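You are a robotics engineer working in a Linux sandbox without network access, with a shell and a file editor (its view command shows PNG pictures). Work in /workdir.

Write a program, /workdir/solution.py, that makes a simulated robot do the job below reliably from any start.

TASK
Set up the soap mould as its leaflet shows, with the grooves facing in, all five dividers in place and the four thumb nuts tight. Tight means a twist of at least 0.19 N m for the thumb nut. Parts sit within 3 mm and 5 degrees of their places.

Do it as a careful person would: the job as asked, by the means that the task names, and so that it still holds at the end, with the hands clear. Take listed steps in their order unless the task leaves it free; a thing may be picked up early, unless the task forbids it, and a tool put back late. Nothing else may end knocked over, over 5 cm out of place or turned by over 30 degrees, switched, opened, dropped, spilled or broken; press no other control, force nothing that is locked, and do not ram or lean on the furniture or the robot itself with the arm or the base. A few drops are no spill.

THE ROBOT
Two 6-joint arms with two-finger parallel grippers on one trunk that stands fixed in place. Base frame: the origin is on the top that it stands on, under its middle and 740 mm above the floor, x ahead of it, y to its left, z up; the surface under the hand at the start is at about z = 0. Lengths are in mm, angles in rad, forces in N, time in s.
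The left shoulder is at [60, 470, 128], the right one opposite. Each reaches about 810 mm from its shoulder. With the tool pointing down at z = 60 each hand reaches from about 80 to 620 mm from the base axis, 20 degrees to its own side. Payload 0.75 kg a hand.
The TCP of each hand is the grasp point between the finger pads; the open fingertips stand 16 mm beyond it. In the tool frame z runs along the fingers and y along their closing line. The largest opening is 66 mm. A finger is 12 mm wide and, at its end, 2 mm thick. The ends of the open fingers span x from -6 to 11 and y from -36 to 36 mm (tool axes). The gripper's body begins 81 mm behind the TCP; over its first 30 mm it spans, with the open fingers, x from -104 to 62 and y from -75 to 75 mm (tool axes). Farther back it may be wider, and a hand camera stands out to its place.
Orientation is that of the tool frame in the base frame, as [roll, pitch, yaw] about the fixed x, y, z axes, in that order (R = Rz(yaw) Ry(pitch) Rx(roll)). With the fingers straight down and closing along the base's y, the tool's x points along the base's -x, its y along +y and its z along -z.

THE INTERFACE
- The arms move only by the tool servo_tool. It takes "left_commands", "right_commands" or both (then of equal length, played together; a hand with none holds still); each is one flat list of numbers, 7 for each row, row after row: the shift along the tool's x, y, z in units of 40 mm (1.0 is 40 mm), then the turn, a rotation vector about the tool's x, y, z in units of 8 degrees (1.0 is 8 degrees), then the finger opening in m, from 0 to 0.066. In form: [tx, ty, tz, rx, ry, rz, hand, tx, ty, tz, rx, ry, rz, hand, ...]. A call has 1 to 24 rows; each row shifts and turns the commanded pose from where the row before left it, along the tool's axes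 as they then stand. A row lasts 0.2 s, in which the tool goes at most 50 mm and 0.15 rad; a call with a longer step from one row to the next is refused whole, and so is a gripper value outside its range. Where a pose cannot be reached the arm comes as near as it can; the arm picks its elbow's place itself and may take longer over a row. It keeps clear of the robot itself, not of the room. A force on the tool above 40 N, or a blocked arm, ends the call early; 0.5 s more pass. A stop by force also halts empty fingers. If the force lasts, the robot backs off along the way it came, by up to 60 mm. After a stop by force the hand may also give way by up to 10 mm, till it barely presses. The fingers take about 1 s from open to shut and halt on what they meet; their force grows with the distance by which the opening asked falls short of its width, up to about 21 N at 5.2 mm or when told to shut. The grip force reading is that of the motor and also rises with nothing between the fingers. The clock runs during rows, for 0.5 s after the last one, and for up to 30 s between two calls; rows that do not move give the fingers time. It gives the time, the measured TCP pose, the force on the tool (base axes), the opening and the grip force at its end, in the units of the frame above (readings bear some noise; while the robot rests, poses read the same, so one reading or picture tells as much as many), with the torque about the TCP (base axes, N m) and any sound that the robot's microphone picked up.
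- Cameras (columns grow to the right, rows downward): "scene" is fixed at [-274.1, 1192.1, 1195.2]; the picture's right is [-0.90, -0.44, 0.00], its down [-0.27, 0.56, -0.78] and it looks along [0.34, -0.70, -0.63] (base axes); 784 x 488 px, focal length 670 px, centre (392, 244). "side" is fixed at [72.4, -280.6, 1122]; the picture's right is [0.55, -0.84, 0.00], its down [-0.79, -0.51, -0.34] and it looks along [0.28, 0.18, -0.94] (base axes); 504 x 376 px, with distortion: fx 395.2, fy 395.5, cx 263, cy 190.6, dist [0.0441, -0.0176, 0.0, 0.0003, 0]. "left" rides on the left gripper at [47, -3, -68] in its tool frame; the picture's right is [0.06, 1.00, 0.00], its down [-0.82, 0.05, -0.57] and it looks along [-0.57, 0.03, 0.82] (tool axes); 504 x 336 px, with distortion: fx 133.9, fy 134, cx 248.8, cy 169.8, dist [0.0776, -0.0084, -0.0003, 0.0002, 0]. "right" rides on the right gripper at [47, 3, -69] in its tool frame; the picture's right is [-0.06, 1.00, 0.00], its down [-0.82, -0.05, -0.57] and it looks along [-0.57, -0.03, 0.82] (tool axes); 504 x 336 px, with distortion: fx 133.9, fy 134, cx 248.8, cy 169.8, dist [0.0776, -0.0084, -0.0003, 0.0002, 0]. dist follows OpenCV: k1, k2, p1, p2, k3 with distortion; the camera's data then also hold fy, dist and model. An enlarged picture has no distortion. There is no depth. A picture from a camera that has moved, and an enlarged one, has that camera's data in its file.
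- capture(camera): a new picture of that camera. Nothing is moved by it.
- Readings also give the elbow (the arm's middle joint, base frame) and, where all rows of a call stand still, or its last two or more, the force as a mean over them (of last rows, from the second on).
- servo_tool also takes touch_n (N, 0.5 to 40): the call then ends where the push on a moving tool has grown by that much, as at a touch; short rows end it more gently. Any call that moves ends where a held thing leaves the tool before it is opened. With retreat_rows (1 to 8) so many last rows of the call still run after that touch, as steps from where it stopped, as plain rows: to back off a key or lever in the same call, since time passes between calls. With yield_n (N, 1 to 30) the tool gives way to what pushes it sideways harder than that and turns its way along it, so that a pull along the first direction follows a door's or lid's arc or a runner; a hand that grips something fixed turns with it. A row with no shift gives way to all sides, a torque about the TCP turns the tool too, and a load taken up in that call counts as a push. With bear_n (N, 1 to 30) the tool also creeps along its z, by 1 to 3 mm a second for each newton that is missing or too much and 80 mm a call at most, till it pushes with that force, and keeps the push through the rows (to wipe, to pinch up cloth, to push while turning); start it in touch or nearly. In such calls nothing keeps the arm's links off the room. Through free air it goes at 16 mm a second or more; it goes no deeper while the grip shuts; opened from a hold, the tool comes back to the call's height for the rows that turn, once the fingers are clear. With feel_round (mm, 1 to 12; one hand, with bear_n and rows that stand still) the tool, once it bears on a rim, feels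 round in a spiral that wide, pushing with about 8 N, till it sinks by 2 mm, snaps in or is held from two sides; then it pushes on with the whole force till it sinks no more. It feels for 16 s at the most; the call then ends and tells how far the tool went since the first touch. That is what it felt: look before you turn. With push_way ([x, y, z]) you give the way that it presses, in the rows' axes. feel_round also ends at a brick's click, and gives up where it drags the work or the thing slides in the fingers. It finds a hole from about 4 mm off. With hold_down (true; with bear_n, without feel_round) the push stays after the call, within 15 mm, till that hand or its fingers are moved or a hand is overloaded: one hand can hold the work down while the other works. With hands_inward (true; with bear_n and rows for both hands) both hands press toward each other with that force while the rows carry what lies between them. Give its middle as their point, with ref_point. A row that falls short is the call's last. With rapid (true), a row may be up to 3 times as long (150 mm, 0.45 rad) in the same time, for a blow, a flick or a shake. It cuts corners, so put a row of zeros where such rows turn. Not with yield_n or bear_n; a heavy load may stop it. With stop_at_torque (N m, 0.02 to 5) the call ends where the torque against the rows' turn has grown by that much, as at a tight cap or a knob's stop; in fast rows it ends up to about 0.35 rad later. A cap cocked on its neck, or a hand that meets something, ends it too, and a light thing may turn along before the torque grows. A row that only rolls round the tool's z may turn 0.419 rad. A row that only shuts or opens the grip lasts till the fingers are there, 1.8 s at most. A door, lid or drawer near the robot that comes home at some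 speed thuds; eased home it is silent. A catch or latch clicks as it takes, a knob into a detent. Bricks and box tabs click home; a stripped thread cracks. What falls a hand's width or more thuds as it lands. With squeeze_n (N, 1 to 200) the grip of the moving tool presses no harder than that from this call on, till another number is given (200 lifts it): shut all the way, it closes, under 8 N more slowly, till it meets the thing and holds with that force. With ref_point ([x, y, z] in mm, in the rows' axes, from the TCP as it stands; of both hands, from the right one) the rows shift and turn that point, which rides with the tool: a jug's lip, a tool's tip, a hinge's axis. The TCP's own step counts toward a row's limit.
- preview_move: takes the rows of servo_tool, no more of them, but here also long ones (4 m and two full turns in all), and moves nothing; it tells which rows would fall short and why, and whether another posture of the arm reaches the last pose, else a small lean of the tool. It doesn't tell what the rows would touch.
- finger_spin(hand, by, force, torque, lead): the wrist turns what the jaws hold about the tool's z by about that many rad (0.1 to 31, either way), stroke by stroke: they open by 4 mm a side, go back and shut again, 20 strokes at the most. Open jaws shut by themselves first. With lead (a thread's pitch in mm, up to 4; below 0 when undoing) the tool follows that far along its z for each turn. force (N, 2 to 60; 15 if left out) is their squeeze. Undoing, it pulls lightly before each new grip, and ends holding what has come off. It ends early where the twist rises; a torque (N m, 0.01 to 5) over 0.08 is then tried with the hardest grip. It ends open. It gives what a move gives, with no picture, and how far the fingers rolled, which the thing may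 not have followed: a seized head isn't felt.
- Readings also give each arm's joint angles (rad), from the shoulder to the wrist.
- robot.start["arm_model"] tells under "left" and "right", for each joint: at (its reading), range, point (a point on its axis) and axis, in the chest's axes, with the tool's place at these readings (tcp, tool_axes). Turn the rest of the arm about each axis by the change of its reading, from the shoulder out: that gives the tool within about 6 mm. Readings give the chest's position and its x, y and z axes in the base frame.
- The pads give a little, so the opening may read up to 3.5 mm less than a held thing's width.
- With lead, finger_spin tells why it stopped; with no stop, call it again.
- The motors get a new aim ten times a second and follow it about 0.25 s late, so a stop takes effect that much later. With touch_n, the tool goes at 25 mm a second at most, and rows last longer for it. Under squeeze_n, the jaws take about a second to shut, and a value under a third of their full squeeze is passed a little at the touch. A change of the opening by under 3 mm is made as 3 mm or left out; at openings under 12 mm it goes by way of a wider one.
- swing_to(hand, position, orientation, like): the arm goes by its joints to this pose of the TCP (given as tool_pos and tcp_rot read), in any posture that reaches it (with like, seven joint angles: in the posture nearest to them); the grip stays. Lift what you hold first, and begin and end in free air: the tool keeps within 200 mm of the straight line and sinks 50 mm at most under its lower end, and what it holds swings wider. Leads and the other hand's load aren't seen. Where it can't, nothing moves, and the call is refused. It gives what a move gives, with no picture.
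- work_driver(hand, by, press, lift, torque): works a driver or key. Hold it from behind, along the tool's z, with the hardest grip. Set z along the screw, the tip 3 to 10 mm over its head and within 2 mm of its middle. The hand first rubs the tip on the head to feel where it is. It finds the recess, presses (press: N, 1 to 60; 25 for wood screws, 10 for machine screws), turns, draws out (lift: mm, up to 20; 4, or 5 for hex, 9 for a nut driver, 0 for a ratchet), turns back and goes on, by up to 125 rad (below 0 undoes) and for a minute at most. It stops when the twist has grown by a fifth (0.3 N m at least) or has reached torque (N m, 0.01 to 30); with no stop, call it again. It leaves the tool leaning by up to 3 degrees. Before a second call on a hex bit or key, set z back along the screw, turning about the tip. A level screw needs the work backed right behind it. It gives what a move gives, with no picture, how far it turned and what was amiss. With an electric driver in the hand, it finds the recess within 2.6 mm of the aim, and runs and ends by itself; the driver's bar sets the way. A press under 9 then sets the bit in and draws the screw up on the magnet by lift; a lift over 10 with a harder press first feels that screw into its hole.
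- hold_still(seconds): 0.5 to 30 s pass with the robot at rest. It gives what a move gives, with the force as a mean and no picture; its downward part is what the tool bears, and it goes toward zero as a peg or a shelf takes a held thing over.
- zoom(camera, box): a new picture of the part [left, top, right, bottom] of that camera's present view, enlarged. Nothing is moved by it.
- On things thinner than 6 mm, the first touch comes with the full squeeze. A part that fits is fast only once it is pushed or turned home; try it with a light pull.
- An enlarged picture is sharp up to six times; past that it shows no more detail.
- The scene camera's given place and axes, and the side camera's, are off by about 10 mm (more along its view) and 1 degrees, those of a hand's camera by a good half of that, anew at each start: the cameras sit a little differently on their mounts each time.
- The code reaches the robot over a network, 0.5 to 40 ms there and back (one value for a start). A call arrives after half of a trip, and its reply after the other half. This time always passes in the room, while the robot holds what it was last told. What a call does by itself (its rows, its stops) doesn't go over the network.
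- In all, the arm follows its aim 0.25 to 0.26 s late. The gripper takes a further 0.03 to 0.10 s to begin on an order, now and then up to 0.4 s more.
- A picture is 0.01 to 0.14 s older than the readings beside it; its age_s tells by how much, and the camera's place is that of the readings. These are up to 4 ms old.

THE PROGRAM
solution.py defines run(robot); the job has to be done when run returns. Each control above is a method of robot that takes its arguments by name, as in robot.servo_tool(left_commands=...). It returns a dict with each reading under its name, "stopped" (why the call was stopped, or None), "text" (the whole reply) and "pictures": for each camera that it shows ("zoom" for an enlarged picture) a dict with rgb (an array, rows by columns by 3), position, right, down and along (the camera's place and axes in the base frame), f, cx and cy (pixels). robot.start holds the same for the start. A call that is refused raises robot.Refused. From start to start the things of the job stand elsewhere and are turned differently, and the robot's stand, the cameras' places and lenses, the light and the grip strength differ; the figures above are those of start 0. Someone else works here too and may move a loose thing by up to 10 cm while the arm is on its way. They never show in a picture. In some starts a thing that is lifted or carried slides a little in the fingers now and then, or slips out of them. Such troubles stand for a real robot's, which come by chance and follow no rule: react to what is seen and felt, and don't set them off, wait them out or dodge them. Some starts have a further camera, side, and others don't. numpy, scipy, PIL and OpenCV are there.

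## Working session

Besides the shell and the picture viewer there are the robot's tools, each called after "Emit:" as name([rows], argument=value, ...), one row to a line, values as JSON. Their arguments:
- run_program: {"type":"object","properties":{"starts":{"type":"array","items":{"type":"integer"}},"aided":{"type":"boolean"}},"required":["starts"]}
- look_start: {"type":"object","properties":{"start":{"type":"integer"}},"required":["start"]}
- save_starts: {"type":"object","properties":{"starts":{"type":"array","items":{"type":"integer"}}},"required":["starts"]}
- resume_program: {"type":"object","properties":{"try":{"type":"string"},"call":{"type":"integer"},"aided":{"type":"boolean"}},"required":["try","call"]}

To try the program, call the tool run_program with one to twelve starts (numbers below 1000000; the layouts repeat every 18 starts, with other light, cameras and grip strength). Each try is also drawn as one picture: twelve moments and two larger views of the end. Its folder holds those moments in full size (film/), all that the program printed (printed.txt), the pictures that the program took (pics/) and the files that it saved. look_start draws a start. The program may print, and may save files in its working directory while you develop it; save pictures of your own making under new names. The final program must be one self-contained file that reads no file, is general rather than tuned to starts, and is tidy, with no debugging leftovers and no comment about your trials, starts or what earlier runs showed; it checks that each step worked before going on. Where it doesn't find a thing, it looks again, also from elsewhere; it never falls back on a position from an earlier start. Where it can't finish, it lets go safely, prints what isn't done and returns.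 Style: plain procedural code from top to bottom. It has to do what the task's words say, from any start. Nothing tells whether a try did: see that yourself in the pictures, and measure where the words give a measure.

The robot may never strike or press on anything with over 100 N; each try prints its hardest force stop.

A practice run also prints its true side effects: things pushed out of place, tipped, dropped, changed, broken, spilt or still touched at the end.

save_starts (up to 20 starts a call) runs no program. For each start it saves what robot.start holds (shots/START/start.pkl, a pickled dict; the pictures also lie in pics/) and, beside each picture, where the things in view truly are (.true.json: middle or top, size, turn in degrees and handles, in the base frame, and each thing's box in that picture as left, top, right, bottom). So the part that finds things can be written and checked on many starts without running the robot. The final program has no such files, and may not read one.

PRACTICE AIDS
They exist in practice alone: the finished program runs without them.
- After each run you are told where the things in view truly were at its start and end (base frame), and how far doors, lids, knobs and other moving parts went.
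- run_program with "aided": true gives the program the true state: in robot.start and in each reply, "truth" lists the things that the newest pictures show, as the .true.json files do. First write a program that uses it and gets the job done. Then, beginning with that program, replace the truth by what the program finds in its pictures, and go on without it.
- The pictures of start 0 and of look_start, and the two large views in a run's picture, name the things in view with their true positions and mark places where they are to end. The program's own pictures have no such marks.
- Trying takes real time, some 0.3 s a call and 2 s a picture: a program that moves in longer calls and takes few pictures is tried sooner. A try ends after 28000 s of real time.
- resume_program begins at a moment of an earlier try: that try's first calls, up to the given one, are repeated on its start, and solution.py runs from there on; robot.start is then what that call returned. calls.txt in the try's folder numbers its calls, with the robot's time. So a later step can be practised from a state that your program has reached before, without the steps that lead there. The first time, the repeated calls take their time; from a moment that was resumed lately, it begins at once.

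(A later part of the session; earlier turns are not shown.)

Emit:
run_program(starts=[65,1008,1010,1014,1021,1024], aided=true)

```text
start 65: the program ran to its end; ended at 2216 s after 1887 calls; force stops 0; side effects: none; picture: runs/032_start65/film.png
truly, at the start (base frame, mm): long mould wall middle [460.0, 45.0, 30.0], turned -90.0 degrees; short mould wall middle [303.0, -133.0, 35.0], turned -180.0 degrees; long divider middle [460.0, -255.0, 26.0], turned -90.0 degrees; clamp bar middle [425.0, 340.0, 16.0], turned -90.0 degrees; long mould wall middle [518.0, 45.0, 30.0], turned 90.0 degrees; short mould wall middle [351.0, -188.0, 35.0], turned 6.0 degrees; long divider middle [518.0, -255.0, 26.0], turned -90.0 degrees; clamp bar middle [475.0, 340.0, 16.0], turned -90.0 degrees; short divider middle [310.0, -245.0, 26.0], turned 0.0 degrees; short divider middle [310.0, -297.0, 26.0], turned 0.0 degrees; short divider middle [310.0, -349.0, 26.0], turned 0.0 degrees; mould lid middle [276.0, 371.0, 32.0], turned -18.0 degrees; thumb nut middle [576.0, 323.0, 10.0], turned 179.0 degrees; thumb nut middle [530.0, 370.0, 18.0], turned -90.0 degrees; thumb nut middle [551.0, 460.0, 18.0], turned -151.0 degrees; thumb nut middle [530.0, 250.0, 18.0], turned -90.0 degrees
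truly, at the end (base frame, mm): long mould wall middle [226.0, 54.0, 47.0], turned -94.0 degrees; short mould wall middle [308.0, 163.0, 52.0], turned 176.0 degrees; long divider middle [278.0, 51.0, 43.0], turned 86.0 degrees; clamp bar middle [375.0, 43.0, 83.0], turned -94.0 degrees; long mould wall middle [376.0, 45.0, 47.0], turned 86.0 degrees; short mould wall middle [294.0, -65.0, 52.0], turned -4.0 degrees; long divider middle [324.0, 48.0, 43.0], turned -94.0 degrees; clamp bar middle [226.0, 53.0, 83.0], turned 86.0 degrees; short divider middle [298.0, -5.0, 43.0], turned 177.0 degrees; short divider middle [305.0, 103.0, 43.0], turned -4.0 degrees; short divider middle [301.0, 49.0, 43.0], turned -4.0 degrees; mould lid middle [301.0, 50.0, 83.0], turned 86.0 degrees; thumb nut middle [368.0, -70.0, 97.0], turned 122.0 degrees; thumb nut middle [233.0, 168.0, 97.0], turned 74.0 degrees; thumb nut middle [383.0, 158.0, 97.0], turned -91.0 degrees; thumb nut middle [219.0, -60.0, 97.0], turned -59.0 degrees

start 1008: the program ran to its end; ended at 2144 s after 1701 calls; force stops 0; side effects: none; picture: runs/032_start1008/film.png
truly, at the start (base frame, mm): long mould wall middle [460.0, -105.0, 30.0], turned -90.0 degrees; short mould wall middle [226.0, -274.0, 35.0], turned -174.0 degrees; long divider middle [460.0, -405.0, 26.0], turned -90.0 degrees; clamp bar middle [441.0, 156.0, 16.0], turned -87.0 degrees; long mould wall middle [518.0, -105.0, 30.0], turned 90.0 degrees; short mould wall middle [236.0, -576.0, 8.0], turned -175.0 degrees; long divider middle [518.0, -405.0, 26.0], turned -90.0 degrees; clamp bar middle [379.0, 307.0, 16.0], turned 89.0 degrees; short divider middle [310.0, -395.0, 26.0], turned 0.0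 degrees; short divider middle [310.0, -447.0, 26.0], turned 0.0 degrees; short divider middle [310.0, -499.0, 26.0], turned 0.0 degrees; mould lid middle [260.0, 225.0, 32.0], turned 88.0 degrees; thumb nut middle [519.0, 295.0, 18.0], turned 31.0 degrees; thumb nut middle [308.0, 71.0, 18.0], turned -155.0 degrees; thumb nut middle [233.0, 78.0, 18.0], turned -133.0 degrees; thumb nut middle [518.0, 54.0, 18.0], turned 85.0 degrees
truly, at the end (base frame, mm): long mould wall middle [381.0, -103.0, 47.0], turned 89.0 degrees; short mould wall middle [303.0, -216.0, 52.0], turned -1.0 degrees; long divider middle [328.0, -102.0, 43.0], turned -92.0 degrees; clamp bar middle [381.0, -103.0, 83.0], turned -91.0 degrees; long mould wall middle [230.0, -99.0, 47.0], turned -91.0 degrees; short mould wall middle [309.0, 13.0, 52.0], turned 178.0 degrees; long divider middle [282.0, -100.0, 43.0], turned -92.0 degrees; clamp bar middle [231.0, -100.0, 83.0], turned 89.0 degrees; short divider middle [304.0, -155.0, 43.0], turned -1.0 degrees; short divider middle [307.0, -47.0, 43.0], turned -2.0 degrees; short divider middle [306.0, -101.0, 43.0], turned -1.0 degrees; mould lid middle [306.0, -100.0, 83.0], turned 89.0 degrees; thumb nut middle [378.0, -216.0, 97.0], turned 164.0 degrees; thumb nut middle [383.0, 12.0, 97.0], turned 39.0 degrees; thumb nut middle [233.0, 15.0, 97.0], turned -31.0 degrees; thumb nut middle [228.0, -213.0, 97.0], turned -66.0 degrees

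start 1010: the program ran to its end; ended at 2292 s after 1868 calls; force stops 0; side effects: none; picture: runs/032_start1010/film.png
truly, at the start (base frame, mm): long mould wall middle [460.0, -5.0, 30.0], turned -90.0 degrees; short mould wall middle [303.0, -183.0, 35.0], turned 180.0 degrees; long divider middle [460.0, -305.0, 26.0], turned -90.0 degrees; clamp bar middle [395.0, 409.0, 16.0], turned 91.0 degrees; long mould wall middle [508.0, -34.0, 30.0], turned -91.0 degrees; short mould wall middle [241.0, -237.0, 35.0], turned -166.0 degrees; long divider middle [518.0, -305.0, 26.0], turned -90.0 degrees; clamp bar middle [475.0, 290.0, 16.0], turned -90.0 degrees; short divider middle [310.0, -295.0, 26.0], turned 0.0 degrees; short divider middle [310.0, -347.0, 26.0], turned 0.0 degrees; short divider middle [310.0, -399.0, 26.0], turned 0.0 degrees; mould lid middle [212.0, 275.0, 32.0], turned -66.0 degrees; thumb nut middle [522.0, 313.0, 18.0], turned 75.0 degrees; thumb nut middle [576.0, 390.0, 10.0], turned 161.0 degrees; thumb nut middle [579.0, 261.0, 13.0], turned -91.0 degrees; thumb nut middle [544.0, 151.0, 18.0], turned 138.0 degrees
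truly, at the end (base frame, mm): long mould wall middle [234.0, -5.0, 47.0], turned -90.0 degrees; short mould wall middle [309.0, 110.0, 52.0], turned -180.0 degrees; long divider middle [332.0, -4.0, 43.0], turned -90.0 degrees; clamp bar middle [386.0, -5.0, 83.0], turned 90.0 degrees; long mould wall middle [385.0, -4.0, 47.0], turned 90.0 degrees; short mould wall middle [310.0, -119.0, 52.0], turned 0.0 degrees; long divider middle [286.0, -5.0, 43.0], turned 90.0 degrees; clamp bar middle [235.0, -5.0, 83.0], turned 90.0 degrees; short divider middle [310.0, -59.0, 43.0], turned 0.0 degrees; short divider middle [310.0, -5.0, 43.0], turned -180.0 degrees; short divider middle [310.0, 50.0, 43.0], turned -179.0 degrees; mould lid middle [309.0, -5.0, 83.0], turned 90.0 degrees; thumb nut middle [385.0, 109.0, 97.0], turned 103.0 degrees; thumb nut middle [385.0, -119.0, 97.0], turned -34.0 degrees; thumb nut middle [235.0, -119.0, 97.0], turned 59.0 degrees; thumb nut middle [235.0, 109.0, 97.0], turned 122.0 degrees

start 1014: the program ran to its end; ended at 868 s after 505 calls; force stops 0; side effects: none; picture: runs/032_start1014/film.png
truly, at the start (base frame, mm): long mould wall middle [460.0, -5.0, 30.0], turned -90.0 degrees; short mould wall middle [303.0, -183.0, 35.0], turned -180.0 degrees; long divider middle [460.0, -305.0, 26.0], turned -90.0 degrees; clamp bar middle [425.0, 290.0, 16.0], turned -90.0 degrees; long mould wall middle [518.0, -5.0, 30.0], turned 90.0 degrees; short mould wall middle [303.0, -233.0, 35.0], turned 0.0 degrees; long divider middle [518.0, -305.0, 26.0], turned -90.0 degrees; clamp bar middle [475.0, 290.0, 16.0], turned -90.0 degrees; short divider middle [310.0, -295.0, 26.0], turned 0.0 degrees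; short divider middle [310.0, -347.0, 26.0], turned 0.0 degrees; short divider middle [310.0, -399.0, 26.0], turned 0.0 degrees; mould lid middle [218.0, 284.0, 32.0], turned 59.0 degrees; thumb nut middle [552.0, 444.0, 12.0], turned 38.0 degrees; thumb nut middle [532.0, 387.0, 18.0], turned 136.0 degrees; thumb nut middle [546.0, 282.0, 18.0], turned 20.0 degrees; thumb nut middle [546.0, 176.0, 18.0], turned -150.0 degrees
truly, at the end (base frame, mm): long mould wall middle [460.0, -5.0, 30.0], turned -90.0 degrees; short mould wall middle [303.0, -183.0, 35.0], turned -180.0 degrees; long divider middle [460.0, -305.0, 26.0], turned -90.0 degrees; clamp bar middle [425.0, 290.0, 16.0], turned -90.0 degrees; long mould wall middle [518.0, -5.0, 30.0], turned 90.0 degrees; short mould wall middle [304.0, -233.0, 35.0], turned 0.0 degrees; long divider middle [518.0, -305.0, 26.0], turned -90.0 degrees; clamp bar middle [475.0, 290.0, 16.0], turned -90.0 degrees; short divider middle [310.0, -293.0, 26.0], turned 0.0 degrees; short divider middle [310.0, -347.0, 26.0], turned 0.0 degrees; short divider middle [310.0, -399.0, 26.0], turned 0.0 degrees; mould lid middle [218.0, 284.0, 32.0], turned 59.0 degrees; thumb nut middle [552.0, 444.0, 12.0], turned 38.0 degrees; thumb nut middle [532.0, 387.0, 18.0], turned 136.0 degrees; thumb nut middle [546.0, 282.0, 18.0], turned 20.0 degrees; thumb nut middle [546.0, 176.0, 18.0], turned -150.0 degrees

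start 1021: the program ran to its end; ended at 2063 s after 1616 calls; force stops 0; side effects: none; picture: runs/032_start1021/film.png
truly, at the start (base frame, mm): long mould wall middle [465.0, -51.0, 30.0], turned 95.0 degrees; short mould wall middle [303.0, -183.0, 35.0], turned 180.0 degrees; long divider middle [460.0, -305.0, 26.0], turned -90.0 degrees; clamp bar middle [425.0, 290.0, 16.0], turned -90.0 degrees; long mould wall middle [518.0, -5.0, 30.0], turned 90.0 degrees; short mould wall middle [338.0, -249.0, 35.0], turned 7.0 degrees; long divider middle [518.0, -305.0, 26.0], turned -90.0 degrees; clamp bar middle [475.0, 290.0, 16.0], turned -90.0 degrees; short divider middle [310.0, -295.0, 26.0], turned 0.0 degrees; short divider middle [310.0, -347.0, 26.0], turned 0.0 degrees; short divider middle [310.0, -399.0, 26.0], turned 0.0 degrees; mould lid middle [269.0, 366.0, 32.0], turned 67.0 degrees; thumb nut middle [484.0, 444.0, 12.0], turned -6.0 degrees; thumb nut middle [441.0, 451.0, 11.0], turned -157.0 degrees; thumb nut middle [580.0, 353.0, 8.0], turned 146.0 degrees; thumb nut middle [530.0, 200.0, 18.0], turned -90.0 degrees
truly, at the end (base frame, mm): long mould wall middle [382.0, -1.0, 47.0], turned 91.0 degrees; short mould wall middle [305.0, 112.0, 52.0], turned -179.0 degrees; long divider middle [284.0, -2.0, 43.0], turned -89.0 degrees; clamp bar middle [382.0, -3.0, 83.0], turned -89.0 degrees; long mould wall middle [231.0, -3.0, 47.0], turned -89.0 degrees; short mould wall middle [308.0, -117.0, 52.0], turned 1.0 degrees; long divider middle [330.0, -2.0, 43.0], turned -89.0 degrees; clamp bar middle [231.0, -4.0, 83.0], turned 91.0 degrees; short divider middle [307.0, -57.0, 43.0], turned -179.0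 degrees; short divider middle [307.0, -3.0, 43.0], turned 1.0 degrees; short divider middle [306.0, 52.0, 43.0], turned -179.0 degrees; mould lid middle [305.0, -2.0, 83.0], turned 91.0 degrees; thumb nut middle [233.0, -118.0, 97.0], turned -163.0 degrees; thumb nut middle [383.0, -116.0, 97.0], turned 47.0 degrees; thumb nut middle [380.0, 112.0, 97.0], turned 43.0 degrees; thumb nut middle [230.0, 110.0, 97.0], turned 143.0 degrees

start 1024: the program ran to its end; ended at 2280 s after 1800 calls; force stops 0; side effects: none; picture: runs/032_start1024/film.png
truly, at the start (base frame, mm): long mould wall middle [469.0, -145.0, 30.0], turned 96.0 degrees; short mould wall middle [303.0, -283.0, 35.0], turned -180.0 degrees; long divider middle [460.0, -405.0, 26.0], turned -90.0 degrees; clamp bar middle [425.0, 190.0, 16.0], turned -90.0 degrees; long mould wall middle [518.0, -105.0, 30.0], turned 90.0 degrees; short mould wall middle [238.0, -346.0, 35.0], turned 164.0 degrees; long divider middle [518.0, -405.0, 26.0], turned -90.0 degrees; clamp bar middle [569.0, 349.0, 6.0], turned -39.0 degrees; short divider middle [310.0, -395.0, 26.0], turned 0.0 degrees; short divider middle [310.0, -447.0, 26.0], turned 0.0 degrees; short divider middle [310.0, -499.0, 26.0], turned 0.0 degrees; mould lid middle [230.0, 238.0, 32.0], turned 161.0 degrees; thumb nut middle [575.0, 144.0, 10.0], turned 72.0 degrees; thumb nut middle [576.0, 227.0, 10.0], turned -105.0 degrees; thumb nut middle [470.0, 186.0, 18.0], turned -8.0 degrees; thumb nut middle [524.0, 59.0, 18.0], turned 162.0 degrees
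truly, at the end (base frame, mm): long mould wall middle [230.0, -108.0, 47.0], turned -94.0 degrees; short mould wall middle [313.0, 2.0, 52.0], turned 176.0 degrees; long divider middle [282.0, -111.0, 43.0], turned -94.0 degrees; clamp bar middle [230.0, -109.0, 83.0], turned -94.0 degrees; long mould wall middle [381.0, -118.0, 47.0], turned 87.0 degrees; short mould wall middle [298.0, -227.0, 52.0], turned -4.0 degrees; long divider middle [328.0, -114.0, 43.0], turned -94.0 degrees; clamp bar middle [380.0, -118.0, 83.0], turned -94.0 degrees; short divider middle [302.0, -166.0, 43.0], turned -4.0 degrees; short divider middle [305.0, -113.0, 43.0], turned -4.0 degrees; short divider middle [309.0, -59.0, 43.0], turned -4.0 degrees; mould lid middle [305.0, -114.0, 83.0], turned 86.0 degrees; thumb nut middle [387.0, -3.0, 97.0], turned -22.0 degrees; thumb nut middle [373.0, -231.0, 97.0], turned -83.0 degrees; thumb nut middle [237.0, 6.0, 97.0], turned 34.0 degrees; thumb nut middle [223.0, -222.0, 97.0], turned -175.0 degrees
```

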